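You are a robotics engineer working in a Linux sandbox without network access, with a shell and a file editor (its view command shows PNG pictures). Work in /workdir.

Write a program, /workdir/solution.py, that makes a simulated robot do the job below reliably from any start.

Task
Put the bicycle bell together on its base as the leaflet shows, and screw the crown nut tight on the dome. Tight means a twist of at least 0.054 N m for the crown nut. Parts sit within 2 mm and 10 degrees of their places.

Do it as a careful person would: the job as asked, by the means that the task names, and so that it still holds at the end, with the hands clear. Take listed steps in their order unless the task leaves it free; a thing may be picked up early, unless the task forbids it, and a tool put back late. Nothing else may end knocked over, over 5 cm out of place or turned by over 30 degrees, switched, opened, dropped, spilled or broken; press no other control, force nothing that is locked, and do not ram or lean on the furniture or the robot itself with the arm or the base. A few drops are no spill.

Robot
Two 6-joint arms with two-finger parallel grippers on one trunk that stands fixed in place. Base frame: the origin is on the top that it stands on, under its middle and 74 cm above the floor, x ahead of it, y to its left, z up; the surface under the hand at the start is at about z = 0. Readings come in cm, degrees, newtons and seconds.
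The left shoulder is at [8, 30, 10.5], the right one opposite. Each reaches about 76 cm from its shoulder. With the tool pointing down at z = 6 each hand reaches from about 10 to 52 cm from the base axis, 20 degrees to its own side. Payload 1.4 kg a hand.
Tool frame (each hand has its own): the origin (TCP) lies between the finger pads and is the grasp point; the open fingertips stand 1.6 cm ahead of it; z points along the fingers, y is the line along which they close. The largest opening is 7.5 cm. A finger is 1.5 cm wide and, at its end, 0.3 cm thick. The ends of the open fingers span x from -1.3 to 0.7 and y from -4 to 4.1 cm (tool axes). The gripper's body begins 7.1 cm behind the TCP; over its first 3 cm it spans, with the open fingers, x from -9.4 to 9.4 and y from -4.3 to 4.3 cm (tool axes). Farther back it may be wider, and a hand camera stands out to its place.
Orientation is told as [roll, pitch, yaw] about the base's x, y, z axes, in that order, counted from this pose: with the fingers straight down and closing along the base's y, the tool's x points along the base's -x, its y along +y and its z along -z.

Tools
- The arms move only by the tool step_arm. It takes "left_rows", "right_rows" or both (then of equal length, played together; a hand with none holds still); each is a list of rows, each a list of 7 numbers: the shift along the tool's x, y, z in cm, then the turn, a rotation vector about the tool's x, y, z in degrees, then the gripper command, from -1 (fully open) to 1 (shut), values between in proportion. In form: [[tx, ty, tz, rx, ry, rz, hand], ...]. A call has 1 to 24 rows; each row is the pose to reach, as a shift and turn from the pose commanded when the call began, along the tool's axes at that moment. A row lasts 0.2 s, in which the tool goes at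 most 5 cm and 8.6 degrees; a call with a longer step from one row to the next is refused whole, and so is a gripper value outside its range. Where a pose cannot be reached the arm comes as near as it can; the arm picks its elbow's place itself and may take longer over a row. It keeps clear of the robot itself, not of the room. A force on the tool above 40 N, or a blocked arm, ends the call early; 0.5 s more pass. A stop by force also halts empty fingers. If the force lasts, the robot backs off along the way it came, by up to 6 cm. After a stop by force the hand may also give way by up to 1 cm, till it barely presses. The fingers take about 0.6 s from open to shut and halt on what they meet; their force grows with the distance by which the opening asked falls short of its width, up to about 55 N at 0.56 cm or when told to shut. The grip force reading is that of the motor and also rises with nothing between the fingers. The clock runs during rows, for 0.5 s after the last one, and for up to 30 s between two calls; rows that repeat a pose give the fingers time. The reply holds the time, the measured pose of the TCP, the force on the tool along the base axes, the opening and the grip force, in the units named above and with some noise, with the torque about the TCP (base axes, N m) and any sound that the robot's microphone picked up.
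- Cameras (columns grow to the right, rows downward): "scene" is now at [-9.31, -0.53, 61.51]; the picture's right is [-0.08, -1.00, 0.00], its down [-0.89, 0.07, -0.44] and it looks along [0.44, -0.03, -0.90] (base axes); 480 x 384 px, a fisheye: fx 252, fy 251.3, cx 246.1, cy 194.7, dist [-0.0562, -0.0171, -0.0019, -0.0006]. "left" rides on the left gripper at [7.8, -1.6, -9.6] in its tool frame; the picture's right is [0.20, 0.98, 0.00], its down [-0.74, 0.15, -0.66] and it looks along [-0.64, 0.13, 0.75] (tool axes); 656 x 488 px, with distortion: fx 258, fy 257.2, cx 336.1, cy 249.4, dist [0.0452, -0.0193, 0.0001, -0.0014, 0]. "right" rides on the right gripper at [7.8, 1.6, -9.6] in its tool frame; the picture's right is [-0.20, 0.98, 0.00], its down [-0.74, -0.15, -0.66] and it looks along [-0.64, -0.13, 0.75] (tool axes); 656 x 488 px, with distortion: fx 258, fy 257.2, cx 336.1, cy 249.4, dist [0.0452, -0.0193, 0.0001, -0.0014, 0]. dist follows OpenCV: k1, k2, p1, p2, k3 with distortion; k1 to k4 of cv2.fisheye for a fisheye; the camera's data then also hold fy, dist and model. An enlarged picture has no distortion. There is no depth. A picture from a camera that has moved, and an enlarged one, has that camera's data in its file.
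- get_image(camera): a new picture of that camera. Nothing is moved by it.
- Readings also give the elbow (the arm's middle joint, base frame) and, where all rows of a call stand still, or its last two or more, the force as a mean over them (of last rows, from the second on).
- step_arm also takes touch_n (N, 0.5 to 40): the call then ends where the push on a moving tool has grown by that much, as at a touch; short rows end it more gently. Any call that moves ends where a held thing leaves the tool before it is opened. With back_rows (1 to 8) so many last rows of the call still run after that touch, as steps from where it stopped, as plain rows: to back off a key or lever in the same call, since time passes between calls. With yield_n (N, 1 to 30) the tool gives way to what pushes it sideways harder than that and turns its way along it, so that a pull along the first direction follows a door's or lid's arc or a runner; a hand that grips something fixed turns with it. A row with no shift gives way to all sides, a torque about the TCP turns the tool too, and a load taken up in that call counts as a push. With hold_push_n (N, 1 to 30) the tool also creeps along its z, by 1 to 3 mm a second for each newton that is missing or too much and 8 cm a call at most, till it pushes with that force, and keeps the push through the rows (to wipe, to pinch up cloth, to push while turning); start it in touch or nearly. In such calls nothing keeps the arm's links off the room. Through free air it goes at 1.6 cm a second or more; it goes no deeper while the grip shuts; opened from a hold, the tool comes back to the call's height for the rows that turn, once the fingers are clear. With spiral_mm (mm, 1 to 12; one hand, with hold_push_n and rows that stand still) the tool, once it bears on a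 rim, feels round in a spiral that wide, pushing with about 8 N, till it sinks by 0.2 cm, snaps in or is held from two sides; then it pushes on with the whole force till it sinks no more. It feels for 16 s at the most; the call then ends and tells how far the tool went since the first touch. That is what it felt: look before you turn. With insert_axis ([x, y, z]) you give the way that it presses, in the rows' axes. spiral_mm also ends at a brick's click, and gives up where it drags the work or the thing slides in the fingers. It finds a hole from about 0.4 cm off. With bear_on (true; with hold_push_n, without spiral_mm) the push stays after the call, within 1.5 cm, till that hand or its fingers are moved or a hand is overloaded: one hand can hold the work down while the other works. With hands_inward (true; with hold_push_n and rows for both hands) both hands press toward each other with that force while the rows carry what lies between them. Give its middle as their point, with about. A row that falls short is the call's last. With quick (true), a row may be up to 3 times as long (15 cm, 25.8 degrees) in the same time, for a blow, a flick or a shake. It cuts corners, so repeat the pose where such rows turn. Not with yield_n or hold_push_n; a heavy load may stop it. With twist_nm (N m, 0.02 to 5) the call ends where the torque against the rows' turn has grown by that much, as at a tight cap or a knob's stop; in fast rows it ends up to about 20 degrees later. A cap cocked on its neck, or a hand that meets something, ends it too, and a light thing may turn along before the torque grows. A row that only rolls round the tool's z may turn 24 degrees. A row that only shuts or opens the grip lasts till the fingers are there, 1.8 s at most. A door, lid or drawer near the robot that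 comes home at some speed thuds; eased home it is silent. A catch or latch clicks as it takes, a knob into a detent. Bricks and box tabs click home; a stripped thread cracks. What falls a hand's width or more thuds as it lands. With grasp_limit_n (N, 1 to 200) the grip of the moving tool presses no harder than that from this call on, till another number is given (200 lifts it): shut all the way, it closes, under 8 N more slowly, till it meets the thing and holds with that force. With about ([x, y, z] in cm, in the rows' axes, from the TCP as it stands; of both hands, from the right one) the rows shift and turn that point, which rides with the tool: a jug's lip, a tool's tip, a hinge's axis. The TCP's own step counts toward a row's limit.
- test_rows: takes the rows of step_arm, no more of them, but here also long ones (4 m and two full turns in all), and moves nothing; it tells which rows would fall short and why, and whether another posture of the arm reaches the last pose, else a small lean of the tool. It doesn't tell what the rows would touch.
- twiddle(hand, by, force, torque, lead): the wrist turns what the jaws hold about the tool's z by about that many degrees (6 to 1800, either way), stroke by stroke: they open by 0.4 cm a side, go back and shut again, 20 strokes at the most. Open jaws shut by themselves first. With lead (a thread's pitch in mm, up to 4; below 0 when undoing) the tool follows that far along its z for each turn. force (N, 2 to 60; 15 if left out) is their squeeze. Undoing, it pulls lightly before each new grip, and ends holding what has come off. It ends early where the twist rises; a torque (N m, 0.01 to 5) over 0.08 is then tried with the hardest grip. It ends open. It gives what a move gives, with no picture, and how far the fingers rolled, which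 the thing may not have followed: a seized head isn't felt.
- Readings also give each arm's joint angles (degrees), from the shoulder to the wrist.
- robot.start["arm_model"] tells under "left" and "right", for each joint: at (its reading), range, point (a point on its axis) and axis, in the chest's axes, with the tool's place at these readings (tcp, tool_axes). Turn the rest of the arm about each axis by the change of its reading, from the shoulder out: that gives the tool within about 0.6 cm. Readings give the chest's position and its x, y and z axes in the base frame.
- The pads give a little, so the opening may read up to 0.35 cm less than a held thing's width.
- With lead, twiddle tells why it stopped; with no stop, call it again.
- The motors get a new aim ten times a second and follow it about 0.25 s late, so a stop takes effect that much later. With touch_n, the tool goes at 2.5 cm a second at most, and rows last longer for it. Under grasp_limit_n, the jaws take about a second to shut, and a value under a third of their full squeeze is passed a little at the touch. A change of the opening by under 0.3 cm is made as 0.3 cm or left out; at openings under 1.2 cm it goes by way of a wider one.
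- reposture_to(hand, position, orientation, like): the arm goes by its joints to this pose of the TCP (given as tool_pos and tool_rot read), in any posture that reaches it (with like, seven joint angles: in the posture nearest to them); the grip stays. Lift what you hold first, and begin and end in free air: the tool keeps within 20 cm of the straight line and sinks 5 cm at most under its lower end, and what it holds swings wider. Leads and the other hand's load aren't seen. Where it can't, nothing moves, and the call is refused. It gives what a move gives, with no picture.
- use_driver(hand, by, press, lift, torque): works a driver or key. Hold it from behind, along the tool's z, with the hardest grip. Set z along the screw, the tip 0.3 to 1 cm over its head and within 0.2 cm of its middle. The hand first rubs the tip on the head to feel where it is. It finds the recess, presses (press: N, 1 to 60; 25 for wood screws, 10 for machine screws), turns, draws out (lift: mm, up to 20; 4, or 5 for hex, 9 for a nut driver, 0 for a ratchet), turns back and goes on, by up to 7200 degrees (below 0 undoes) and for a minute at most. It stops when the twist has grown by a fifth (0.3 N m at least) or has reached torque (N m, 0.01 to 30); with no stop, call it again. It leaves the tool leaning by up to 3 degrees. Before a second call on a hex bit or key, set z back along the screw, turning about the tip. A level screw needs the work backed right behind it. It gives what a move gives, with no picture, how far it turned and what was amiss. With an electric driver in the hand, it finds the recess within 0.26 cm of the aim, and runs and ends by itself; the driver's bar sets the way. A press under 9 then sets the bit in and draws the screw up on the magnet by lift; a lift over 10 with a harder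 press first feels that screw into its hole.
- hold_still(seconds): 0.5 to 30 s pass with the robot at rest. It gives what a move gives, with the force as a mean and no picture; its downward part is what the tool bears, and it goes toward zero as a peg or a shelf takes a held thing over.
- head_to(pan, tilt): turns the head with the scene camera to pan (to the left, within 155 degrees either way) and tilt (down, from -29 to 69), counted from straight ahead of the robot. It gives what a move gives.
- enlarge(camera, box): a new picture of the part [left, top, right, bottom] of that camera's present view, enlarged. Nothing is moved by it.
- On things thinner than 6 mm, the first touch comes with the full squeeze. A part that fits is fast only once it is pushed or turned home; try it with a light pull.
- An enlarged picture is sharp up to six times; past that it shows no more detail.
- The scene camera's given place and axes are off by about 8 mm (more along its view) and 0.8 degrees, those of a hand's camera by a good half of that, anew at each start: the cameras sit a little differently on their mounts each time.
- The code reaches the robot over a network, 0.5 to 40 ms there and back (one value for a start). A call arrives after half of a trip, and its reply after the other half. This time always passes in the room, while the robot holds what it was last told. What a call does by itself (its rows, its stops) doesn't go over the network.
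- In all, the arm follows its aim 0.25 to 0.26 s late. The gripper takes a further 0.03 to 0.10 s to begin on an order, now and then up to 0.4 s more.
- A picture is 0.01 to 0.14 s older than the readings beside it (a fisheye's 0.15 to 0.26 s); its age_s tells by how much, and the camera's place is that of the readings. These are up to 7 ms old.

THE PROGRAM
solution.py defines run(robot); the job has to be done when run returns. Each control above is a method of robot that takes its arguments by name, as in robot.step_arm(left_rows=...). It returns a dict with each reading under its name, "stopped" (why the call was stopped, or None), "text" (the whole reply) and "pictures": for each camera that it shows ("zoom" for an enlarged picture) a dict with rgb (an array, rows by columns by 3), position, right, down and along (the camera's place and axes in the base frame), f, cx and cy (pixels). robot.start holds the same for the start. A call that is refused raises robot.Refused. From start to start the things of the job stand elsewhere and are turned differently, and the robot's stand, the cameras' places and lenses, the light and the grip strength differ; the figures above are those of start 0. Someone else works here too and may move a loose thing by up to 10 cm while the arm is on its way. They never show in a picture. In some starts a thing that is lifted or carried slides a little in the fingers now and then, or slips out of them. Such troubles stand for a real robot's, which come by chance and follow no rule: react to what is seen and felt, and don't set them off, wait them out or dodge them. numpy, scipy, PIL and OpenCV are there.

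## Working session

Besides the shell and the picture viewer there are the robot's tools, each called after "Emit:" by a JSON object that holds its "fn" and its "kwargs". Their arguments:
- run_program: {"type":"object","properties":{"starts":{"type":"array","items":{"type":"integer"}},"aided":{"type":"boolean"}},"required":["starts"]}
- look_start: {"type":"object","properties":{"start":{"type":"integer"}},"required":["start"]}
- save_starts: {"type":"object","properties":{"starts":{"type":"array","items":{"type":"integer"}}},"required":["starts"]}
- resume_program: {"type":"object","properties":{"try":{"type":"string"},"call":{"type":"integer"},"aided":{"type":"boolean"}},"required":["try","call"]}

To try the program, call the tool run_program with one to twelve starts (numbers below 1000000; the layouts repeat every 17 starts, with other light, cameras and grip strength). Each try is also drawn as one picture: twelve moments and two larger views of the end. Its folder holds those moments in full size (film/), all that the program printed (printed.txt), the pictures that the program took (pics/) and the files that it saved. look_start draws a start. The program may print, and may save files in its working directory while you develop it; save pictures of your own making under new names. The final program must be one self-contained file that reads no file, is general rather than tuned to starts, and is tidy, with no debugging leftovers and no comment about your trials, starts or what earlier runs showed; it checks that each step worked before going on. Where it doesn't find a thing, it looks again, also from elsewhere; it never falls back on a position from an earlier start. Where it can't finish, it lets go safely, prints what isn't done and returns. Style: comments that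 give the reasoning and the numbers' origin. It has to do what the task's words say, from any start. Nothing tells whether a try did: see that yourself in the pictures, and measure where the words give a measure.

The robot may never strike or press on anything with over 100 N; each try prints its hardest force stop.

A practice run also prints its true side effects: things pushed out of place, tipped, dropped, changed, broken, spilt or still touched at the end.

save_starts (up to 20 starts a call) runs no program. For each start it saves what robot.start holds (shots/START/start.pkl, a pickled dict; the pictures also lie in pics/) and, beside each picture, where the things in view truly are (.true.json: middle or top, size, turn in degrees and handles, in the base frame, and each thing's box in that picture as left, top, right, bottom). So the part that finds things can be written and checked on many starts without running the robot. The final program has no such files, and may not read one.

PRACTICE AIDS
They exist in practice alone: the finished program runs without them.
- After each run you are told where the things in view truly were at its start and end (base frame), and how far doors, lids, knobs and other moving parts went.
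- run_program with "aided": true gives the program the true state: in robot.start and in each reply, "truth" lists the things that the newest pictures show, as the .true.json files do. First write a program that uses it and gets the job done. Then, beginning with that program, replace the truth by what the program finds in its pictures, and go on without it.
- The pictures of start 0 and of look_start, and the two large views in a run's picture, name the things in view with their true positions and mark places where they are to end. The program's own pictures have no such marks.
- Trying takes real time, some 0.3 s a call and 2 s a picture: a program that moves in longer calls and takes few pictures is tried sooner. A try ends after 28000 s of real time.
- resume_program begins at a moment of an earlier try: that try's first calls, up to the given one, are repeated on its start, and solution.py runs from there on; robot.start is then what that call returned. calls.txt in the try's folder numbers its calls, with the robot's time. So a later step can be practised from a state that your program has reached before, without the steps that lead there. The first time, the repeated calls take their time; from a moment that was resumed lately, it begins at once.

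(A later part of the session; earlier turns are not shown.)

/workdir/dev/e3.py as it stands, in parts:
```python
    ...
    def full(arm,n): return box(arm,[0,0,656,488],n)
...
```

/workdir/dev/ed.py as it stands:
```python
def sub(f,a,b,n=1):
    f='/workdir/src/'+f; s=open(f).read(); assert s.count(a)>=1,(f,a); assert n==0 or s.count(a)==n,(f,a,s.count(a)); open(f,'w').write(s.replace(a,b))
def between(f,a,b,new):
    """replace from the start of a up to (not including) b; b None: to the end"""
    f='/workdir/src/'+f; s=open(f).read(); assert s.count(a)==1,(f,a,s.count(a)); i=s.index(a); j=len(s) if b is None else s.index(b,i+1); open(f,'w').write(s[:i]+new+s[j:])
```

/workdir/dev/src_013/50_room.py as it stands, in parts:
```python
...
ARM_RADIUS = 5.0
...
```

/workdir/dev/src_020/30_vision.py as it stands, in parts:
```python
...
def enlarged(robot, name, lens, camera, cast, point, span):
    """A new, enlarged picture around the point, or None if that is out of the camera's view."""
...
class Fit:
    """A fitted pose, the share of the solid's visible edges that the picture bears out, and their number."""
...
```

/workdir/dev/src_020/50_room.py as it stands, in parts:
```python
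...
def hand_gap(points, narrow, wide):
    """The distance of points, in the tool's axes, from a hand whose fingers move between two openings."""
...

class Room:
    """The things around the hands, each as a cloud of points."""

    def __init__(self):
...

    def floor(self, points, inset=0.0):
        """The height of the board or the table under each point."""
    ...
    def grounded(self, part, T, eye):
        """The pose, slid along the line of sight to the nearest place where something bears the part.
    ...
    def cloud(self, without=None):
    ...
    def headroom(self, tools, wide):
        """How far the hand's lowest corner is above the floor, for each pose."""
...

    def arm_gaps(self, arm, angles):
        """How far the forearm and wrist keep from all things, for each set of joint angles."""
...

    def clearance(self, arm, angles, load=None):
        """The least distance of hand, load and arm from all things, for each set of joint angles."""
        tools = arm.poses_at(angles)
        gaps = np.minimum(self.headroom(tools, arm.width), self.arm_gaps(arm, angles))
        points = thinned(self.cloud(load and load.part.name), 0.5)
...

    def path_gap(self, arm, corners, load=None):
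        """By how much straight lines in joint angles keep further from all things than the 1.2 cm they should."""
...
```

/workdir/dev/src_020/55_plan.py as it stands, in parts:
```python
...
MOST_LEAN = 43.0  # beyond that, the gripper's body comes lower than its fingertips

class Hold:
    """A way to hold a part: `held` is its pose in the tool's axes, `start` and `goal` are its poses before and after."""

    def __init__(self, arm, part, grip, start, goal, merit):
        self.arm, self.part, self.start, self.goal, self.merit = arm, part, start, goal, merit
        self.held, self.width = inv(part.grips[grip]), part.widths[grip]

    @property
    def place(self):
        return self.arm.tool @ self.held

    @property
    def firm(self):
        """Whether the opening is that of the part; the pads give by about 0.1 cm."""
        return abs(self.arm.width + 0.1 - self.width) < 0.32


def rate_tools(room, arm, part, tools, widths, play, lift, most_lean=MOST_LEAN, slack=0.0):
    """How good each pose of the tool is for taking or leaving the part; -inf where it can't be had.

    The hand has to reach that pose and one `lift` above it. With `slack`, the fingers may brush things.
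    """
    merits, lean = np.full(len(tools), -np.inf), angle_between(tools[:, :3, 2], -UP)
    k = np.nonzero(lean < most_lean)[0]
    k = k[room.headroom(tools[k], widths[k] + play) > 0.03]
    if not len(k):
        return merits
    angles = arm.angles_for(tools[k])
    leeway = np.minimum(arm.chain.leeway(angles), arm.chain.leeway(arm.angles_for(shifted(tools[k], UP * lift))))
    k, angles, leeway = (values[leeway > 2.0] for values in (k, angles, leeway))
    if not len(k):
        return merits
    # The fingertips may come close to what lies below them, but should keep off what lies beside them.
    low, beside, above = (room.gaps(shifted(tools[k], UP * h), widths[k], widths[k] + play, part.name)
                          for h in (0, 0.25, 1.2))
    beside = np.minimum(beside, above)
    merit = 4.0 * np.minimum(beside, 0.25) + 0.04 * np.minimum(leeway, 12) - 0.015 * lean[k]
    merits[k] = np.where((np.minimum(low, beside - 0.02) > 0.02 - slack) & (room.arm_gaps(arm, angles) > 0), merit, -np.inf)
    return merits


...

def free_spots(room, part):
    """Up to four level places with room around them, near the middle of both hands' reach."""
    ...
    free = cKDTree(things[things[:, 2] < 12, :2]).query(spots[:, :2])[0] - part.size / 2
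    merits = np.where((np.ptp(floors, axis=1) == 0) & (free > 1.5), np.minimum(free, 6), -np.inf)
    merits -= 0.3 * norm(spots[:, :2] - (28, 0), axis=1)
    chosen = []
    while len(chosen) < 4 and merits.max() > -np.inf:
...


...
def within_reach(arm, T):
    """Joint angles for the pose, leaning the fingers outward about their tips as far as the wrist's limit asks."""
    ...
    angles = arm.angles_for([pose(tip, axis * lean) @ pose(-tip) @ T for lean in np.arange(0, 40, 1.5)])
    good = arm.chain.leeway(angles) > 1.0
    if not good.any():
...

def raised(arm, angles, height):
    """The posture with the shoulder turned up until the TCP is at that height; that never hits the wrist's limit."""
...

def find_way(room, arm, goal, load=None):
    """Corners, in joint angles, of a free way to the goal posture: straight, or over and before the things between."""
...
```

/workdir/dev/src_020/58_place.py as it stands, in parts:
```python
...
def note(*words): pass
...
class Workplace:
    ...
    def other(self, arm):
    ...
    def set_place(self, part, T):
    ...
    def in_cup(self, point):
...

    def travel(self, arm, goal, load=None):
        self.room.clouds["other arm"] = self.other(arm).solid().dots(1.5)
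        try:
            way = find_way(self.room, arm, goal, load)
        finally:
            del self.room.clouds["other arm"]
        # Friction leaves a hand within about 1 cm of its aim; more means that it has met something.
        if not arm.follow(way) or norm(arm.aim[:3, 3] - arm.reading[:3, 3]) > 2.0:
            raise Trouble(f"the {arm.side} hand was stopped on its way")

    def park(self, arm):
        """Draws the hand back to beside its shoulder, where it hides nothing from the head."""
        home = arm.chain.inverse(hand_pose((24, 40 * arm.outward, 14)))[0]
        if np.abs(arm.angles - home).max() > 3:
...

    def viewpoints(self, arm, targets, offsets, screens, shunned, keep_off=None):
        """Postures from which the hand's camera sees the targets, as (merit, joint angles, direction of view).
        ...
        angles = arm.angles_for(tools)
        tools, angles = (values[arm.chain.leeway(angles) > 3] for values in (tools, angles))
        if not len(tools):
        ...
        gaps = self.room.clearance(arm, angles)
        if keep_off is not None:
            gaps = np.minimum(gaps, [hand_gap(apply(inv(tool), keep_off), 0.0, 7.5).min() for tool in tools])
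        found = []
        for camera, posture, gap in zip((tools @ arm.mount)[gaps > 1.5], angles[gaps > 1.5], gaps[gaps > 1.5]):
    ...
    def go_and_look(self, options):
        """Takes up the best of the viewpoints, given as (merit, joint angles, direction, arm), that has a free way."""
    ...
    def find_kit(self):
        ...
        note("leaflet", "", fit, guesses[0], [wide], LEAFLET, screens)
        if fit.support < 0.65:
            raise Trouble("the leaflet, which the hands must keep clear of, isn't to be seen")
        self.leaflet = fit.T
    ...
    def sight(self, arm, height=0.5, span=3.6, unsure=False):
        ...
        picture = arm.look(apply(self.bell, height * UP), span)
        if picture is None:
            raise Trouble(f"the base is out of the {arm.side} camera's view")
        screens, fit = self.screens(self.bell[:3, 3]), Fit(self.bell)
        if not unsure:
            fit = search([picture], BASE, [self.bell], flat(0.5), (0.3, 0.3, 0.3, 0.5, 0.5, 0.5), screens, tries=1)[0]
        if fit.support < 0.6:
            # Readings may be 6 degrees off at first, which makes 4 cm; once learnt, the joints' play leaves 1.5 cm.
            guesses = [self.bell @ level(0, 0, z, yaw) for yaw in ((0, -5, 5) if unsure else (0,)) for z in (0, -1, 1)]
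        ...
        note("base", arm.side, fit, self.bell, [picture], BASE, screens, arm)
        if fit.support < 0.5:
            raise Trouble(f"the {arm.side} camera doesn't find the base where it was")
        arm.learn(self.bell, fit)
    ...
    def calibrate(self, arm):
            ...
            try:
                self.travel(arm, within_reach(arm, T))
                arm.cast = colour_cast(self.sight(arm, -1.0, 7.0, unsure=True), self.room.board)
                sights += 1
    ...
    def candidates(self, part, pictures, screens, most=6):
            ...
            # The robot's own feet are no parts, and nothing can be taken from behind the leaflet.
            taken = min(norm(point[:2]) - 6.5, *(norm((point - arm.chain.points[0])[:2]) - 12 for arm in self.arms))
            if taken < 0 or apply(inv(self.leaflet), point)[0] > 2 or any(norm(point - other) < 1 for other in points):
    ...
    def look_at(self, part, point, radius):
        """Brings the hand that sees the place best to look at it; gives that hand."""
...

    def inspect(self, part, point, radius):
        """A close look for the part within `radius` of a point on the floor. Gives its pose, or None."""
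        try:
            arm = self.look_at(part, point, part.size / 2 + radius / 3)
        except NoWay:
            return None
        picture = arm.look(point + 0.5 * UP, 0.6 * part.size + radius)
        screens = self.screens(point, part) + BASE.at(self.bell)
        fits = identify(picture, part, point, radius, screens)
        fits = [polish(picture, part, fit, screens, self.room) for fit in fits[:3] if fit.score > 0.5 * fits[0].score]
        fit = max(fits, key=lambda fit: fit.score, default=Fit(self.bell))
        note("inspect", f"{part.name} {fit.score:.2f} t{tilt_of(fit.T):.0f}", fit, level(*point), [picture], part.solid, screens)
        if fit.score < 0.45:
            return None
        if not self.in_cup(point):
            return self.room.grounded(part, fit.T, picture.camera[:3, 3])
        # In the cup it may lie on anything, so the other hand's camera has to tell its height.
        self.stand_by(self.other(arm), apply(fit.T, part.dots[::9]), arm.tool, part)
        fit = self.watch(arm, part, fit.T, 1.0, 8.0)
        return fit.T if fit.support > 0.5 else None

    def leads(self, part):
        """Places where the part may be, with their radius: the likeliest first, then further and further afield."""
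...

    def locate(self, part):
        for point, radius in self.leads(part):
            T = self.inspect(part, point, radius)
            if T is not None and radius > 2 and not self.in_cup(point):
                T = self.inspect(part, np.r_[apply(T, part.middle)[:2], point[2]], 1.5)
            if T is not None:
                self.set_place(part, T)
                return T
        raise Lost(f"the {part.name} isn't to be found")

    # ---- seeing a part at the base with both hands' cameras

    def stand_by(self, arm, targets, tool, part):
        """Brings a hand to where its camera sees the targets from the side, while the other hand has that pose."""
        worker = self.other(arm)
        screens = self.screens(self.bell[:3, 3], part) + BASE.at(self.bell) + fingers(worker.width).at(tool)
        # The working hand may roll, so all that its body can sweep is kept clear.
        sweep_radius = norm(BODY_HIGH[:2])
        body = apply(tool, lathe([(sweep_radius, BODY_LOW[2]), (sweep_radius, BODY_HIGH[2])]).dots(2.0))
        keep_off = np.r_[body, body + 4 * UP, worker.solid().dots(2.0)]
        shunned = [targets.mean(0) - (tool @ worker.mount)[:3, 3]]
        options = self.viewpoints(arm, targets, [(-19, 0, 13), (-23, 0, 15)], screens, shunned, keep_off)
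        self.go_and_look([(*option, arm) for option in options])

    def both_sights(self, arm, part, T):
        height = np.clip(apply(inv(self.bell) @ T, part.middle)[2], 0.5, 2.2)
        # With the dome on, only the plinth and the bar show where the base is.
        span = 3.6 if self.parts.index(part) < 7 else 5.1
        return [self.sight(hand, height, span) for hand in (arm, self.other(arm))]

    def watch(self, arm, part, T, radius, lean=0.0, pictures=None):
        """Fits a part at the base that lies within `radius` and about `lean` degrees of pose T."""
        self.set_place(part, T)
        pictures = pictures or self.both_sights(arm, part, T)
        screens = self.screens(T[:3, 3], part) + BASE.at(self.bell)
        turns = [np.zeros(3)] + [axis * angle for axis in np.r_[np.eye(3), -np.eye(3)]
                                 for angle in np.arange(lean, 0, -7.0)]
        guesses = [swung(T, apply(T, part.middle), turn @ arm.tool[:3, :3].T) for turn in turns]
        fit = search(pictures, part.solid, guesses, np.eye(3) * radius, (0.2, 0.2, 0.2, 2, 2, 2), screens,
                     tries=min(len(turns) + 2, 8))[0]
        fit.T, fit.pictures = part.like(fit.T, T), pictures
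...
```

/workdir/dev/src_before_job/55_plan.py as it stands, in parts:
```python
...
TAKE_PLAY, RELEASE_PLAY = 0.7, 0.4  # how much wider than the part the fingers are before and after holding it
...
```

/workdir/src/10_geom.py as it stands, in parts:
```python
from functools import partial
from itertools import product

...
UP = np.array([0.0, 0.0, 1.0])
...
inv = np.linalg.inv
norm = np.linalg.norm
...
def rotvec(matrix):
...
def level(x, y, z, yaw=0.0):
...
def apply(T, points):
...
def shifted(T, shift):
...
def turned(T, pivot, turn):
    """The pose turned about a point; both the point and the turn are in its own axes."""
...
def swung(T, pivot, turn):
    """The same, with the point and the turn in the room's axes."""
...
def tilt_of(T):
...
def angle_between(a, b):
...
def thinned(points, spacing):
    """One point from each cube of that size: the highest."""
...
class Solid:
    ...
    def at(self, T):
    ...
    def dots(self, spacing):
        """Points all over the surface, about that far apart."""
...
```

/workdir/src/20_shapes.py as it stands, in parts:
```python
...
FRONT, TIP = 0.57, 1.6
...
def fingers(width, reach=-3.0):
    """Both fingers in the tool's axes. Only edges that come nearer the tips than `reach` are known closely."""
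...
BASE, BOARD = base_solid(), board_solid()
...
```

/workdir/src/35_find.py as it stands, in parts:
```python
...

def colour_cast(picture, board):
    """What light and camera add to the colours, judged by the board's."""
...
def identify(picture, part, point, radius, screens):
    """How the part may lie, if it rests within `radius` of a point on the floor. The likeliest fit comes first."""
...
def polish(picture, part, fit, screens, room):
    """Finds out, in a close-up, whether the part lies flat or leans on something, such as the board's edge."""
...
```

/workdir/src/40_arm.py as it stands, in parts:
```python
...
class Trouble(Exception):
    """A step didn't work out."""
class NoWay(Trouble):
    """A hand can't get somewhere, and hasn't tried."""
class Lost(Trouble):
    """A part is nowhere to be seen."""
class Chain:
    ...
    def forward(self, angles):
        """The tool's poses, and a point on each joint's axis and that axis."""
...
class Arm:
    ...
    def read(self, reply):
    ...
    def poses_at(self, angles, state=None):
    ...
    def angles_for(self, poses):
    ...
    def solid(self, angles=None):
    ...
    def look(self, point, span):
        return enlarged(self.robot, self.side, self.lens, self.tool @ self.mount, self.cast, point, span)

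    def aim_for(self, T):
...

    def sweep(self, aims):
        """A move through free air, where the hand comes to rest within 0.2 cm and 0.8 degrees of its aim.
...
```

```bash
cd /workdir && python3 - <<'E'
exec(open('/workdir/dev/ed.py').read())
sub('10_geom.py','from itertools import product','from itertools import islice, product')
# ---- arm
sub('40_arm.py','''        return enlarged(self.robot, self.side, self.lens, self.tool @ self.mount, self.cast, point, span)
''','''        picture = enlarged(self.robot, self.side, self.lens, self.tool @ self.mount, self.cast, point, span)
        if picture is None:
            raise Trouble(f"{np.round(point)} is out of the {self.side} camera's view")
        return picture
''')
sub('40_arm.py','def sweep(self, aims)','def swing(self, aims)')
# ---- room
between('50_room.py','    def arm_gaps(','    def clearance(','')
sub('50_room.py','''class Room:
''','''def link_gaps(arm, angles, points):
    """How far the forearm and wrist keep from the points, for each set of joint angles."""
    joints = arm.chain.forward(angles)[1]
    spots = np.concatenate([joints[:, 2:5], (joints[:, 2:3] + joints[:, 3:4]) / 2], 1)
    return cKDTree(thinned(points, 1.5)).query(spots)[0].min(1) - ARM_RADIUS


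class Room:
''')
sub('50_room.py','self.arm_gaps(arm, angles))','link_gaps(arm, angles, self.cloud()))')
# ---- plan
between('55_plan.py','class Hold:','def free_spots','''class Hold:
    """A way to hold a part: `held` is its pose in the tool's axes, `start` and `goal` are its poses before and after.

    `play` is how much wider than the part the fingers are as they come down around it.
    """

    def __init__(self, arm, part, grip, start, goal, merit):
        self.arm, self.part, self.start, self.goal, self.merit = arm, part, start, goal, merit
        self.held, self.width, self.play = inv(part.grips[grip]), part.widths[grip], TAKE_PLAY

    @property
    def tool(self):
        """The tool's pose for taking the part."""
        return self.start @ inv(self.held)

    @property
    def place(self):
        return self.arm.tool @ self.held

    @property
    def firm(self):
        """Whether the opening is that of the part; the pads give by about 0.1 cm."""
        return abs(self.arm.width + 0.1 - self.width) < 0.32

    def found_at(self, T):
        """Takes in a new sight of the part: the hand follows its place and heading, but not the less certain lean."""
        spot = apply(inv(self.held), TIP * UP)
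        before, now = apply(self.start, spot), apply(T, spot)
        tool = shifted(swung(self.tool, before, rotvec(T @ inv(self.start)) * UP), now - before)
        self.start, self.held = T, inv(tool) @ T


def rate_tools(room, arm, part, tools, widths, play, lift, most_lean=MOST_LEAN, slack=0.0):
    """How good each pose of the tool is for taking or leaving the part; -inf where it can't be had.

    The hand has to reach that pose and one `lift` above it. With `slack`, the fingers may brush things.
    """
    merits, lean = np.full(len(tools), -np.inf), angle_between(tools[:, :3, 2], -UP)
    k = np.nonzero(lean < most_lean)[0]
    k = k[room.headroom(tools[k], widths[k] + play) > 0.03 - slack]
    if not len(k):
        return merits
    angles = arm.angles_for(tools[k])
    leeway = np.minimum(arm.leeway(angles), arm.leeway(arm.angles_for(shifted(tools[k], UP * lift))))
    k, angles, leeway = (values[leeway > 1.5] for values in (k, angles, leeway))
    if not len(k):
        return merits
    # The fingertips may come close to what lies below them, but should keep off what lies beside them.
    low, beside, above = (room.gaps(shifted(tools[k], UP * h), widths[k], widths[k] + play, part.name)
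                          for h in (0, 0.25, 1.2))
    low, beside = np.minimum(low, room.headroom(tools[k], widths[k] + play)), np.minimum(beside, above)
    merit = 4.0 * (np.minimum(beside, 0.25) + np.minimum(low, 0)) + 0.04 * np.minimum(leeway, 12) - 0.015 * lean[k]
    free = (np.minimum(low, beside - 0.02) > 0.02 - slack) & (link_gaps(arm, angles, room.cloud()) > 0)
    merits[k] = np.where(free, merit, -np.inf)
    return merits


def rate_grips(room, arm, part, poses, usable, play, lift, slack=0.0):
    """The same for each usable grip of the part, in each of its poses."""
    merits = np.full((len(part.grips), len(poses)), -np.inf)
    tools = (poses[None] @ part.grips[usable, None]).reshape(-1, 4, 4)
    widths = np.repeat(part.widths[usable], len(poses))
    merits[usable] = rate_tools(room, arm, part, tools, widths, play, lift, slack=slack).reshape(-1, len(poses))
    return merits


class Picks:
    """All the ways in which the hands can take a part from where it lies."""

    def __init__(self, room, arms, part, start, play=TAKE_PLAY, slack=0.0):
        self.room, self.part, self.starts, self.play = room, part, start @ part.spins, play
        usable = np.ones(len(part.grips), bool)
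        self.merits = {arm: rate_grips(room, arm, part, self.starts, usable, play, 1.5, slack) for arm in arms}
        self.shunned = {arm: np.zeros(self.merits[arm].shape, bool) for arm in arms}

    def shun(self, arm, tool, for_good=False):
        """Makes the ways within 1.5 cm and 25 degrees of one that has failed count less; the second time, not at all."""
        D = inv(tool) @ self.starts[None] @ self.part.grips[:, None]
        like = (norm(D[..., :3, 3], axis=-1) < 1.5) & (np.einsum("...ii", D) > 2 + 2 * np.cos(np.radians(25)))
        self.merits[arm][like] -= np.where(self.shunned[arm][like] | for_good, np.inf, 1.0)
        self.shunned[arm] |= like

    def best(self, holds):
        """The best of the holds, with as much play as there is room for; or None."""
        hold = max((hold for hold in holds if hold.merit > -np.inf), key=lambda hold: hold.merit, default=None)
        if hold:
            plays = np.linspace(self.play, 1.4, 4)
            tools, wide = np.array([shifted(hold.tool, 0.25 * UP)] * 4), hold.width + plays
            gaps = np.minimum(self.room.gaps(tools, hold.width, wide, self.part.name), self.room.headroom(tools, wide))
            hold.play = plays[gaps >= min(gaps[0], 0.25)].max()
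        return hold

    def for_goal(self, goal, lift, usable=True):
        """The best way to bring the part to that pose with one grip, or None."""
        part, goals, holds = self.part, goal @ self.part.spins, []
        for arm, taking in self.merits.items():
            putting = rate_grips(self.room, arm, part, goals, (taking.max(1) > -np.inf) & usable, RELEASE_PLAY, lift)
            # With the fingers closing along x, the other hand's camera sees between them from the side.
            putting += 0.3 * np.abs(part.grips[:, :3, 1] @ goals[:, 0, :3].T)
            merits = taking.max(1) + putting.max(1) - part.flaws
            k = merits.argmax()
            holds.append(Hold(arm, part, k, self.starts[taking[k].argmax()], goals[putting[k].argmax()], merits[k]))
        return self.best(holds)

    def for_turning(self):
        """The best way to take the part so as to lay it down again, upright or nearer to that; or None."""
        holds, lean = [], angle_between(self.part.grips[:, :3, 2], -UP)
        for arm, taking in self.merits.items():
            merits = taking.max(1) - self.part.flaws - 0.01 * lean - 0.1 * np.maximum(lean - MOST_LEAN, 0)
            k = merits.argmax()
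            holds.append(Hold(arm, self.part, k, self.starts[taking[k].argmax()], None, merits[k]))
        return self.best(holds)


''')
sub('55_plan.py','''    merits = np.where((np.ptp(floors, axis=1) == 0) & (free > 1.5), np.minimum(free, 6), -np.inf)
    merits -= 0.3 * norm(spots[:, :2] - (28, 0), axis=1)
''','''    merits = np.where((np.ptp(floors, axis=1) == 0) & (free > 1.5), np.minimum(free, 5), -np.inf)
    # The gripper's body, which passes at about the base's height, needs 12 cm around the post to turn freely.
    merits += 0.5 * np.minimum(norm((spots - room.bell[:3, 3])[:, :2], axis=1), 12) - 0.2 * norm(spots[:, :2] - (28, 0), axis=1)
''')
sub('55_plan.py','good = arm.chain.leeway(angles) > 1.0','good = arm.leeway(angles) > 1.0')
between('55_plan.py','def find_way(',None,'''def free_ways(room, arm, goal, load=None):
    """Free ways to the goal posture, as corners in joint angles: straight, or over and before the things between."""
    here = arm.angles
    if room.path_gap(arm, [here, goal], load) > 0:
        yield [goal]
    for back, height in product((0, 5, 12), (7, 10, 13, 16, 20)):
        ends, tops = [], []
        try:
            for T in arm.poses_at([here, goal]):
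                # The leaflet stands behind everything else, so a way nearer to the robot passes it.
                T, nearer = shifted(T, UP * np.clip(height - T[2, 3], 0, 7)), (-np.clip(T[0, 3] - 22, 0, back), 0, 0)
                ends.append(within_reach(arm, T))
                tops.append(raised(arm, within_reach(arm, shifted(T, nearer)), height))
        except NoWay:
            continue
        way = [ends[0], *tops, ends[1], goal]
        if room.path_gap(arm, [here] + way, load) > 0:
            yield way
''')
# ---- place
f='58_place.py'
between(f,'    def travel(','    def park(','''    def travel(self, arm, goal, load=None):
        """Takes the first free way that the robot, which knows its own body best, has nothing against."""
        self.room.clouds["other arm"] = self.other(arm).solid().dots(1.5)
        try:
            paths = map(arm.path, islice(free_ways(self.room, arm, goal, load), 5))
            aims = next((aims for aims in paths if not arm.shortfall(aims)), None)
        finally:
            del self.room.clouds["other arm"]
        if aims is None:
            raise NoWay(f"the {arm.side} hand has no free way")
        arm.swing(aims)

''')
sub(f,'def viewpoints(self, arm, targets, offsets, screens, shunned, keep_off=None):','def viewpoints(self, arm, targets, offsets, screens, shunned):')
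sub(f,'arm.chain.leeway(angles) > 3] for','arm.leeway(angles) > 2.5] for')
sub(f,'''        if keep_off is not None:
            gaps = np.minimum(gaps, [hand_gap(apply(inv(tool), keep_off), 0.0, 7.5).min() for tool in tools])
''','')
sub(f,'''        if picture is None:
            raise Trouble(f"the base is out of the {arm.side} camera's view")
''','')
sub(f,'''        if fit.support < 0.6:
            # Readings may''','''        if fit.support < 0.65:
            # Readings may''')
sub(f,'''        if fit.support < 0.5:
            raise Trouble(f"the {arm.side} camera doesn't find the base where''','''        if fit.support < 0.58:
            raise Trouble(f"the {arm.side} camera doesn't find the base where''')
sub(f,'''                self.travel(arm, within_reach(arm, T))
                arm.cast =''','''                posture = within_reach(arm, T)
                if self.room.clearance(arm, posture[None])[0] < 1.0:
                    continue
                self.travel(arm, posture)
                arm.cast =''')
sub(f,"norm((point - arm.chain.points[0])[:2]) - 12 for","norm((point - arm.chain.points[0])[:2]) - 6.5 for")
between(f,'    def inspect(','    def leads(','''    def inspect(self, part, point, radius):
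        """A close look for the part within `radius` of a point on the floor. Gives the likeliest fit."""
        try:
            arm = self.look_at(part, point, part.size / 2 + radius / 3)
        except NoWay:
            return Fit(self.bell)
        picture = arm.look(point + 0.5 * UP, 0.6 * part.size + radius)
        screens = self.screens(point, part) + BASE.at(self.bell)
        fit = scrutinise(picture, part, point, radius, screens, self.room)
        note("inspect", f"{part.name} {fit.score:.2f} t{tilt_of(fit.T):.0f}", fit, level(*point), [picture], part.solid, screens)
        if fit.score < FOUND or not self.in_cup(apply(fit.T, part.middle)):
            fit.T = self.room.grounded(part, fit.T, picture.camera[:3, 3])
            return fit
        # In the cup it may lie on anything, so the other hand's camera has to tell its height.
        self.stand_by(self.other(arm), apply(fit.T, part.dots[::9]), arm.tool, part)
        both = self.watch(arm, part, fit.T, 1.0, 8.0)
        fit.T = both.T if both.support > 0.5 else fit.T
        return fit

''')
between(f,'    def locate(','    def both_sights(','''    def locate(self, part):
        for point, radius in self.leads(part):
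            fit = self.inspect(part, point, radius)
            middle = apply(fit.T, part.middle)
            if 0.2 < fit.score < FOUND + 0.1 or fit.score > FOUND and radius > 3:
                # A faint or distant sighting is followed up from another side.
                again = self.inspect(part, np.r_[middle[:2], apply(fit.T, part.dots)[:, 2].min()], 1.5)
                fit = again if again.score > fit.score - 0.2 else fit
            if fit.score > FOUND:
                self.set_place(part, fit.T)
                return fit.T
        raise Lost(f"the {part.name} isn't to be found")

    # ---- seeing a part at the base with both hands' cameras

    def stand_by(self, arm, targets, tool, part, roll=20.0):
        """Brings a hand to where its camera sees the targets from the side.

        The other hand works at about that pose, or up to 4 cm above it, and may roll by so much either way.
        """
        worker = self.other(arm)
        postures = np.array([within_reach(worker, shifted(tool, height * UP)) for height in (0, 4)]).repeat(7, 0)
        postures[:, -1] = np.clip(postures[:, -1] + roll * np.tile(np.linspace(-1, 1, 7), 2), *(0.95 * worker.chain.limits[-1]))
        taken = np.concatenate([worker.solid(posture).dots(2.0) for posture in (worker.angles, *postures)])
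        taken = thinned(taken, 1.5)
        screens = self.screens(self.bell[:3, 3], part) + BASE.at(self.bell) + fingers(worker.width).at(tool)
        shunned = [targets.mean(0) - (tool @ worker.mount)[:3, 3]]

        def apart(posture):
            hand = hand_gap(apply(inv(arm.poses_at(posture)[0]), taken), 0.0, 7.5)
            return min(hand.min(), link_gaps(arm, posture, taken)[0])

        options = self.viewpoints(arm, targets, [(-19, 0, 13), (-23, 0, 15), (-27, 0, 17), (-30, 0, 15)], screens, shunned)
        gaps, least = [apart(posture) for _, posture, _ in options], 0.0
        # The arms' shapes are known to about 3 cm, so the robot is asked, too, whether they would meet.
        for _ in range(3):
            self.go_and_look([(merit + 0.15 * min(gap, 5), *rest, arm) for (merit, *rest), gap in zip(options, gaps) if gap > least])
            note("stand by", arm.side, apart(arm.angles), norm(targets.mean(0) - (arm.tool @ arm.mount)[:3, 3]))
            if "other arm" not in worker.shortfall(list(worker.chain.forward(postures)[0])):
                return
            least = apart(arm.angles) + 2.5
            if least > max(gaps):
                return

''')
sub('35_find.py','''def colour_cast(''','''FOUND = 0.45  # in close-ups, a part that is there scores 0.65 and more, and other things below 0.3


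def colour_cast(''')
s=open('/workdir/src/35_find.py').read()+'''

def scrutinise(picture, part, point, radius, screens, room):
    """The likeliest fit of the part in a close-up, within `radius` of a point on the floor."""
    fits = identify(picture, part, point, radius, screens)
    fits = [polish(picture, part, fit, screens, room) for fit in fits[:4] if fit.score > fits[0].score - 0.5]
    best = max(fits, key=lambda fit: fit.score)
    if part.round and not part.two_faced and best.score > 0.2:
        # Upside down it has nearly the same outline.
        over = polish(picture, part, Fit(turned(best.T, part.middle, (180, 0, 0))), screens, room)
        best = max(best, over, key=lambda fit: fit.score)
    return best
'''
open('/workdir/src/35_find.py','w').write(s)
E
grep -n "arm.move\|\.follow(\|arm_gaps\|find_way" src/*.py
```

```text
src/40_arm.py:78:    of the joints, which is forgotten as the arm moves. With their spreads as below, that tells the
src/60_job.py:63:            arm.move(tool, opening=min(7.5, hold.width + TAKE_PLAY + min(height, 1.0)))
src/60_job.py:103:        if not arm.follow([within_reach(arm, shifted(arm.tool, h * UP)) for h in np.linspace(0, rise, 4)[1:]], pace=0.8):
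src/60_job.py:135:        arm.move(tool, pace=0.5)
src/60_job.py:184:                arm.move(shifted(tool, 0.1 * UP))
```

```bash
cd /workdir && wc -l src/*.py && cat src/60_job.py
```

```text
   229 src/10_geom.py
   122 src/20_shapes.py
    89 src/25_parts.py
   271 src/30_vision.py
   138 src/35_find.py
   254 src/40_arm.py
   135 src/50_room.py
   194 src/55_plan.py
   446 src/58_place.py
   393 src/60_job.py
  2271 total


# ----------------------------------------------------------------------------------------------
# The job.
# ----------------------------------------------------------------------------------------------

class Job(Workplace):
    def __init__(self, robot):
        super().__init__(robot)
        self.hold = None  # the part that is in a hand

    def seat_of(self, part):
        """Where the part belongs, given how those before it lie."""
        lever, spring, gear, link, rotor, ring, other_ring, dome, nut = self.parts
        if part is spring:
            hook = apply(inv(self.bell) @ self.places[lever], np.r_[LEVER_HOOK, 0])[:2]
            return self.bell @ level(*(hook + SPRING_PIN) / 2, 0.255, bearing(SPRING_PIN - hook))
        if part in (ring, other_ring):
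            yaw = 90 + wrap(yaw_of(inv(self.bell) @ self.places[rotor]) - 90, 180)
            return self.bell @ level(0, 0, ROTOR_DECK, yaw) @ level(RING_PIN if part is ring else -RING_PIN, 0, 0)
        return self.bell @ {lever: level(*LEVER_PIN, 0), gear: level(*GEAR_PIN, 0),
                            link: level(*(LEVER_PIN + GEAR_PIN) / 2, 0.6, bearing(GEAR_PIN - LEVER_PIN)),
                            rotor: level(0, 0, 0, 90), dome: level(0, 0, DOME_SEAT), nut: level(0, 0, NUT_SEAT)}[part]

    def misses(self, part, T):
        """From each of the part's holes to where it belongs."""
        return apply(part.like(self.seat_of(part), T), part.holes) - apply(T, part.holes)

    def seated(self, part, T):
        """The task allows 2 mm and 10 degrees; a little is kept in hand for the errors of measuring."""
        seat = part.like(self.seat_of(part), T)
        return norm(apply(T, part.dots) - apply(seat, part.dots), axis=1).max() < 0.17 and norm(offset(seat, T)[3:]) < 7

    def engaged(self, part, T):
        """Whether the pins are in the part's holes."""
        miss = self.misses(part, T)
        return norm(miss[:, :2], axis=1).max() < 0.15 and -miss[:, 2].min() < part.rise - 0.07 and tilt_of(T) < 12

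    # ---- taking and leaving

    def examine(self, arm, part, T, radius, height):
        """The part's pose, within `radius` of T, in the picture of the hand that is about to take it; or None."""
        middle = apply(T, part.middle)
        if self.in_cup(middle):
            fit = self.watch(arm, part, T, min(radius, 0.3))
            return fit.T if fit.support > 0.45 else None
        picture = arm.look(middle, 0.6 * part.size + radius)
        screens = self.screens(middle, part) + BASE.at(self.bell)
        give = 0.1 if norm(lean_of(part, T)) < 3 else 2.0
        guesses = [swung(T, middle, UP * yaw) for yaw in ((0, -4, 4) if radius > 1 else (0,))]
        fit = search([picture], part.solid, guesses, flat(radius), (radius, radius, 0.15, give, give, 3), screens)[0]
        note("part", part.name, fit, T, [picture], part.solid, screens)
        # Its size in the picture and the height at which it lies tell its distance about equally well.
        middle = apply(fit.T, part.middle)
        ray = middle - picture.camera[:3, 3]
        return part.like(shifted(fit.T, 0.5 * ray * (height - middle[2]) / ray[2]), T) if fit.support > 0.45 else None

    def reach_for(self, hold, T, height):
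        """Brings the open fingers around the part, from that height, looking after each step. Gives the part's pose."""
        arm, part, level_seen = hold.arm, hold.part, apply(T, hold.part.middle)[2]
        for step in range(9):
            tool = shifted(T @ inv(hold.held), height * UP)
            arm.move(tool, opening=min(7.5, hold.width + TAKE_PLAY + min(height, 1.0)))
            arm.settle(tool, TIP * UP, 0.04 + 0.1 * height)
            seen = self.examine(arm, part, T, 0.6, level_seen)
            if seen is None:
                raise Trouble(f"the {part.name} isn't where it was seen")
            T = seen
            self.set_place(part, T)
            miss = apply(T, part.middle) - apply(arm.tool @ hold.held, part.middle)
            if height == 0 and norm(miss) < 0.09 + 0.02 * step:
                return T
            if norm(miss[:2]) < 0.2:
                height = 0.0
        raise Trouble(f"the fingers don't get around the {part.name}")

    def take(self, hold):
        arm, part, T = hold.arm, hold.part, hold.start
        self.park(self.other(arm))
        arm.opening = min(7.5, hold.width + 2.5)
        self.travel(arm, within_reach(arm, shifted(T @ inv(hold.held), 3 * UP)))
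        if self.in_cup(T[:3, 3]):
            self.stand_by(self.other(arm), apply(T, part.dots[::9]), T @ inv(hold.held), part)
        T = self.examine(arm, part, T, 1.5, apply(T, part.middle)[2])
        if T is None:
            raise Trouble(f"the {part.name} isn't where it was seen")
        T = self.reach_for(hold, T, 1.0)
        planned, hold.held = hold.held, inv(arm.tool) @ T
        # The fingers bring the part to their middle as they shut.
        hold.held[1, 3] += (apply(planned, part.middle) - apply(hold.held, part.middle))[1]
        arm.grasp(20)
        note("grasped", arm.width, hold.width, offset(planned, inv(arm.tool) @ T))
        if not hold.firm:
            raise Trouble(f"the fingers missed the {part.name}")
        self.hold = hold

    def withdraw(self, arm):
        """Lifts the hand straight up: by 1.5 cm, and near the base until what it holds is above the post."""
        low = apply(arm.tool, TIP * UP)
        if self.hold and self.hold.arm is arm:
            low[2] = min(low[2], apply(self.hold.place, self.hold.part.dots)[:, 2].min())
        rise = max(1.5, self.bell[2, 3] + POST_TOP + 0.6 - low[2] if self.in_cup(low) else 0.0)
        if not arm.follow([within_reach(arm, shifted(arm.tool, h * UP)) for h in np.linspace(0, rise, 4)[1:]], pace=0.8):
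            raise Trouble(f"the {arm.side} hand was stopped as it rose")

    def let_go(self):
        hold, self.hold = self.hold, None
        self.set_place(hold.part, hold.place)
        hold.arm.open_to(hold.width + RELEASE_PLAY)
        self.withdraw(hold.arm)

    def picks(self, part, T):
        return Picks(self.room, self.arms, part, T)

    def way_in(self, picks):
        """The best hold with which the part goes straight from where it lies to its seat, or None."""
        part = picks.part
        # The nut has to be held along its axis, to be turned by the wrist.
        usable = part.grips[:, 2, 2] < -0.999 if part is self.parts[-1] else True
        return picks.for_goal(shifted(self.seat_of(part), part.drop * UP), part.rise - part.drop + 0.3, usable)

    def lay_down(self):
        """Lays the held part on a free spot, if possible so that it can go in from there."""
        hold = self.hold
        arm, part = hold.arm, hold.part
        self.park(self.other(arm))
        tools = put_downs(self.room, hold)
        if not tools:
            raise Trouble(f"there is no place to lay the {part.name} down")
        handy = (tool for tool in tools[:12] if tilt_of(tool @ hold.held) < 26
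                 and self.way_in(self.picks(part, swung(tool @ hold.held, tool[:3, 3], lean_of(part, tool @ hold.held)))))
        tool = next(handy, tools[0])
        note("lay down", part.name, tool[:3, 3], tilt_of(tool @ hold.held))
        self.travel(arm, within_reach(arm, shifted(tool, 1.5 * UP)), hold)
        arm.move(tool, pace=0.5)
        self.let_go()

    # ---- putting a part in

    def check_hold(self, radius=0.2, lean=0.0):
        """Measures anew how the part sits in the fingers; tells how far its holes are from where they belong."""
        hold = self.hold
        arm, part = hold.arm, hold.part
        if not hold.firm:
            raise Trouble(f"the {part.name} has slipped out")
        fit = self.watch(arm, part, hold.place, radius, lean)
        if fit.support < 0.62:
            # It may have slid in the fingers.
            wider = self.watch(arm, part, hold.place, 1.0, 28.0, fit.pictures)
            fit = wider if wider.support > fit.support + 0.05 else fit
        if fit.support < 0.42:
            raise Trouble(f"the {part.name} isn't in the fingers as it was")
        note("   at", self.misses(part, fit.T).mean(0), tilt_of(fit.T), "in hand", offset(hold.place, fit.T), "lag", arm.reading[:3, 3] - arm.aim[:3, 3], arm.force, arm.width)
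        hold.held = inv(arm.tool) @ fit.T
        return self.misses(part, fit.T)

    def best_seat(self):
        """Of the seat's like poses the one that suits the part as it is now held, and how near to it the hand gets."""
        hold = self.hold
        arm, part = hold.arm, hold.part
        seats = part.like(self.seat_of(part), hold.place) @ part.spins
        turns = np.array([norm(offset(hold.place, seat)[3:]) for seat in seats])
        # Let go with the pins 0.2 cm into its holes, it still slides home.
        for slack, drop in product((0.03, 0.15), np.arange(part.drop, max(part.rise - 0.2, part.drop + 0.01), 0.12)):
            merits = rate_tools(self.room, arm, part, shifted(seats, drop * UP) @ inv(hold.held), np.full(len(seats), hold.width),
                                RELEASE_PLAY, part.rise - drop + 0.3, MOST_LEAN + 10, slack) - 0.05 * turns
            if merits.max() > -np.inf:
                note("best seat", slack, drop, turns[merits.argmax()])
                return seats[merits.argmax()], drop
        raise Trouble(f"the {part.name} can't go in as it is held")

    def line_up(self, seat, miss):
        """Brings the part's holes to just above the pins; it comes down only while it is on course."""
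        hold = self.hold
        arm, part = hold.arm, hold.part
        ready = part.rise + 0.12
        for step in range(10):
            height, aside = -miss[:, 2].mean(), norm(miss[:, :2], axis=1).max()
            if height < ready + 0.2 and aside < 0.04 + 0.006 * step and tilt_of(hold.place) < 2.0:
                break
            height = max(ready, height - (1.8 if aside < 0.3 else 0.0))
            tool = shifted(seat, height * UP) @ inv(hold.held)
            if norm(offset(arm.tool, tool) / (1, 1, 1, 8, 8, 8)) > 0.6:
                arm.move(shifted(tool, 0.1 * UP))
            arm.settle(tool, apply(hold.held, part.holes.mean(0)), 0.025 + 0.1 * (height - ready))
            miss = self.check_hold()
        return miss

    def lower(self, seat, miss, height):
        """Lowers the part to that height above its seat, rubbing it round if it sticks. Tells how far off it ends."""
        hold = self.hold
        for radius in (0, 0, 0.1, 0.17):
            turn = rotvec(hold.part.like(seat, hold.place) @ inv(hold.place))
            hold.arm.nudge(miss.mean(0) + height * UP, turn * (norm(turn) > 1.2), apply(hold.place, hold.part.holes.mean(0)), pace=0.3)
            if radius:
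                aim = hold.arm.aim
                hold.arm.play([shifted(aim, np.r_[step, 0]) for step in circle(radius, n=9, span=(0, 360))] + [aim] * 2)
            miss = self.check_hold()
            if -miss[:, 2].min() < height + 0.1:
                break
        return miss

    def insert(self):
        hold = self.hold
        arm, part = hold.arm, hold.part
        if not self.engaged(part, hold.place):
            self.withdraw(arm)
            over = shifted(hold.goal, (self.bell[2, 3] + POST_TOP + 0.6 - hold.goal[2, 3]) * UP)
            self.travel(arm, within_reach(arm, over @ inv(hold.held)), hold)
            self.stand_by(self.other(arm), apply(shifted(hold.goal, part.rise * UP), part.dots[::9]), hold.goal @ inv(hold.held), part)
        miss = self.check_hold(0.4, 3.0)
        for _ in range(4):
            if self.engaged(part, hold.place):
                break
            seat, drop = self.best_seat()
            miss = self.lower(seat, self.line_up(seat, miss), max(drop, part.rise - 0.3))
        if not self.engaged(part, hold.place) and not (part is self.parts[-1] and -miss[0, 2] < part.rise + 0.03):
            raise Trouble(f"the {part.name} doesn't go on")
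        seat, drop = self.best_seat()
        while part is not self.parts[-1]:
            height = max(drop, -miss[:, 2].mean() - 0.6)
            miss = self.lower(seat, miss, min(height, -miss[:, 2].mean()))
            if height == drop or -miss[:, 2].min() > height + 0.1:
                break

    def confirm(self, arm, part):
        """Checks that the part sits as it should, and that those before it still do."""
        seat = part.like(self.seat_of(part), self.places[part])
        fit = self.watch(arm, part, seat, 0.35, 4.0)
        if fit.support < 0.6:
            wider = self.watch(arm, part, seat, 1.0, 21.0, fit.pictures)
            fit = wider if wider.support > fit.support + 0.05 else fit
        self.set_place(part, fit.T)
        note("FINAL", part.name, offset(seat, fit.T), fit.support)
        if fit.support < 0.45 or not self.seated(part, fit.T):
            raise Trouble(f"the {part.name} doesn't sit in its place")
        self.fitted.append(part)
        if part in self.parts[-2:]:
            return  # The dome hides the others.
        for earlier in self.fitted[:-1]:
            T = self.places[earlier]
            check = self.watch(arm, earlier, T, 0.15, 5.0, fit.pictures)
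            if check.support > 0.65 and check.count > 150:
                self.set_place(earlier, check.T)
                note("EARLIER", earlier.name, offset(earlier.like(self.seat_of(earlier), check.T), check.T), check.support)
                if not self.seated(earlier, check.T):
                    self.fitted.remove(earlier)

    # ---- the nut

    def twist(self, arm):
        """The torque against a turn that tightens. Single readings scatter by 0.02 N m, hence the mean."""
        twists = []
        for _ in range(5):
            arm.read(self.robot.hold_still(seconds=0.5))
            twists.append(arm.twist)
        return np.mean(twists)

    def run_down(self, hold):
        """Spins the nut down its thread of 0.7 mm pitch, two turns at a time, until it bears on the dome."""
        arm, nut = hold.arm, hold.part
        T, idle = hold.place, 0
        self.hold = None  # From the first stroke on it sits on the post, and the fingers end open.
        while idle < 3:
            reply = self.robot.twiddle(hand=arm.side, by=720, force=25, torque=0.08, lead=0.7)
            arm.read(reply)
            arm.aim, arm.opening = arm.reading, arm.width
            before = -self.misses(nut, T)[0, 2]
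            fit = self.watch(arm, nut, shifted(nut.like(self.seat_of(nut), T), max(before - 0.1, 0) * UP), 0.3, 4.0)
            T, height = fit.T, -self.misses(nut, fit.T)[0, 2]
            note("twiddled", reply["text"][reply["text"].find("fingers rolled"):].replace("\n", "; "), "height", height, arm.angles[5], arm.width)
            if fit.support < 0.5 or not self.engaged(nut, T):
                raise Trouble("the nut doesn't take the thread")
            hold.held = pose((0.06, 0, TIP + 0.25), FINGERS_DOWN)
            T = self.reach_for(hold, nut.like(shifted(self.seat_of(nut), height * UP), arm.tool @ hold.held), 0.0)
            if height < 0.06 and reply["stopped"]:
                return T
            idle = idle + 1 if height > before - 0.03 else 0
        if height > 0.1:
            raise Trouble("the nut doesn't go further down")
        return T

    def tighten(self, hold, T):
        """Turns the nut by small steps until the wrist feels clearly more than the 0.054 N m that are asked for."""
        arm, nut, roll = hold.arm, hold.part, pose(turn=6 * UP)
        for force in (38, 38, 55, 55):
            # The wrist needs 70 degrees of room to roll on. Its own friction is felt with the fingers still open.
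            back = max(6.0, arm.angles[5] + 75 - arm.chain.limits[5, 1])
            arm.glide(arm.aim @ pose(turn=-back * UP))
            T = self.reach_for(hold, nut.like(T, arm.tool @ hold.held), 0.0)
            arm.glide(arm.aim @ roll)
            friction = self.twist(arm)
            arm.grasp(force)
            if not hold.firm:
                raise Trouble("the fingers missed the nut")
            for _ in range(10):
                arm.glide(arm.aim @ roll, pace=1.0)
                twist = self.twist(arm) - friction
                note("twist", force, twist, friction, arm.angles[5])
                if twist > 0.072:
                    break
            arm.open_to(hold.width + TAKE_PLAY)
            if twist > 0.072:
                return twist
        raise Trouble("the nut doesn't come tight")

    # ---- all of it

    def fit(self, part):
        """One attempt to bring the part to its seat, or at least to where it can go in from."""
        self.review()
        T = self.locate(part)
        if self.seated(part, T) and part is not self.parts[-1]:
            self.fitted.append(part)
            return
        picks = self.picks(part, T)
        hold = self.way_in(picks) or picks.for_turning()
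        if hold is None:
            raise Trouble(f"no hand can take the {part.name} as it lies")
        note("PLAN", part.name, hold)
        self.take(hold)
        if hold.goal is None:
            self.withdraw(hold.arm)
            self.lay_down()
            return
        self.insert()
        if part is self.parts[-1]:
            twist = self.tighten(hold, self.run_down(hold))
            print(f"The crown nut is tight: the wrist felt {twist:.2f} N m.")
            self.withdraw(hold.arm)
        else:
            self.let_go()
        self.confirm(hold.arm, part)

    def recover(self):
        """Frees the hands after a mishap: a part that is still held is laid down, and the hands rise."""
        hold = self.hold
        if hold and not hold.firm:
            self.hold = None
            self.forget(hold.part)
        elif hold and self.engaged(hold.part, hold.place):
            self.let_go()
        elif hold:
            self.withdraw(hold.arm)
            self.lay_down()
        for arm in self.arms:
            arm.aim = arm.reading
            if arm.tool[2, 3] < self.bell[2, 3] + POST_TOP + 2.5:
                arm.open_to(arm.width + RELEASE_PLAY if arm.opening == 0 else arm.opening)
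                self.withdraw(arm)

    def assemble(self):
        attempts = dict.fromkeys(self.parts, 0)
        while len(self.fitted) < len(self.parts):
            part = next(part for part in self.parts if part not in self.fitted)
            attempts[part] += 1
            if attempts[part] > 9:
                raise Trouble(f"the {part.name} can't be put in")
            try:
                self.fit(part)
            except Trouble as trouble:
                print(f"At the {part.name}: {trouble}.")
                note("TROUBLE", part.name, trouble)
                if isinstance(trouble, Lost):
                    attempts[part] += 4  # A search of the whole table is made twice at the most.
                for _ in range(3):
                    try:
                        self.recover()
                        break
                    except Trouble as further:
                        print(f"Then: {further}.")

    def finish(self):
        """Leaves the hands empty and clear of the bell, as far as they get."""
        for step in (self.recover, *(partial(self.park, arm) for arm in self.arms)):
            try:
                step()
            except Trouble as trouble:
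                print(f"At the end: {trouble}.")


def run(robot):
    job = Job(robot)
    try:
        job.survey()
        job.assemble()
    except Trouble as trouble:
        missing = ", ".join(part.name for part in job.parts if part not in job.fitted)
        print(f"Not done, as {trouble}. Not in place: {missing}.")
    else:
        print("The bell is put together.")
    if job.leaflet is not None:
        job.finish()
```

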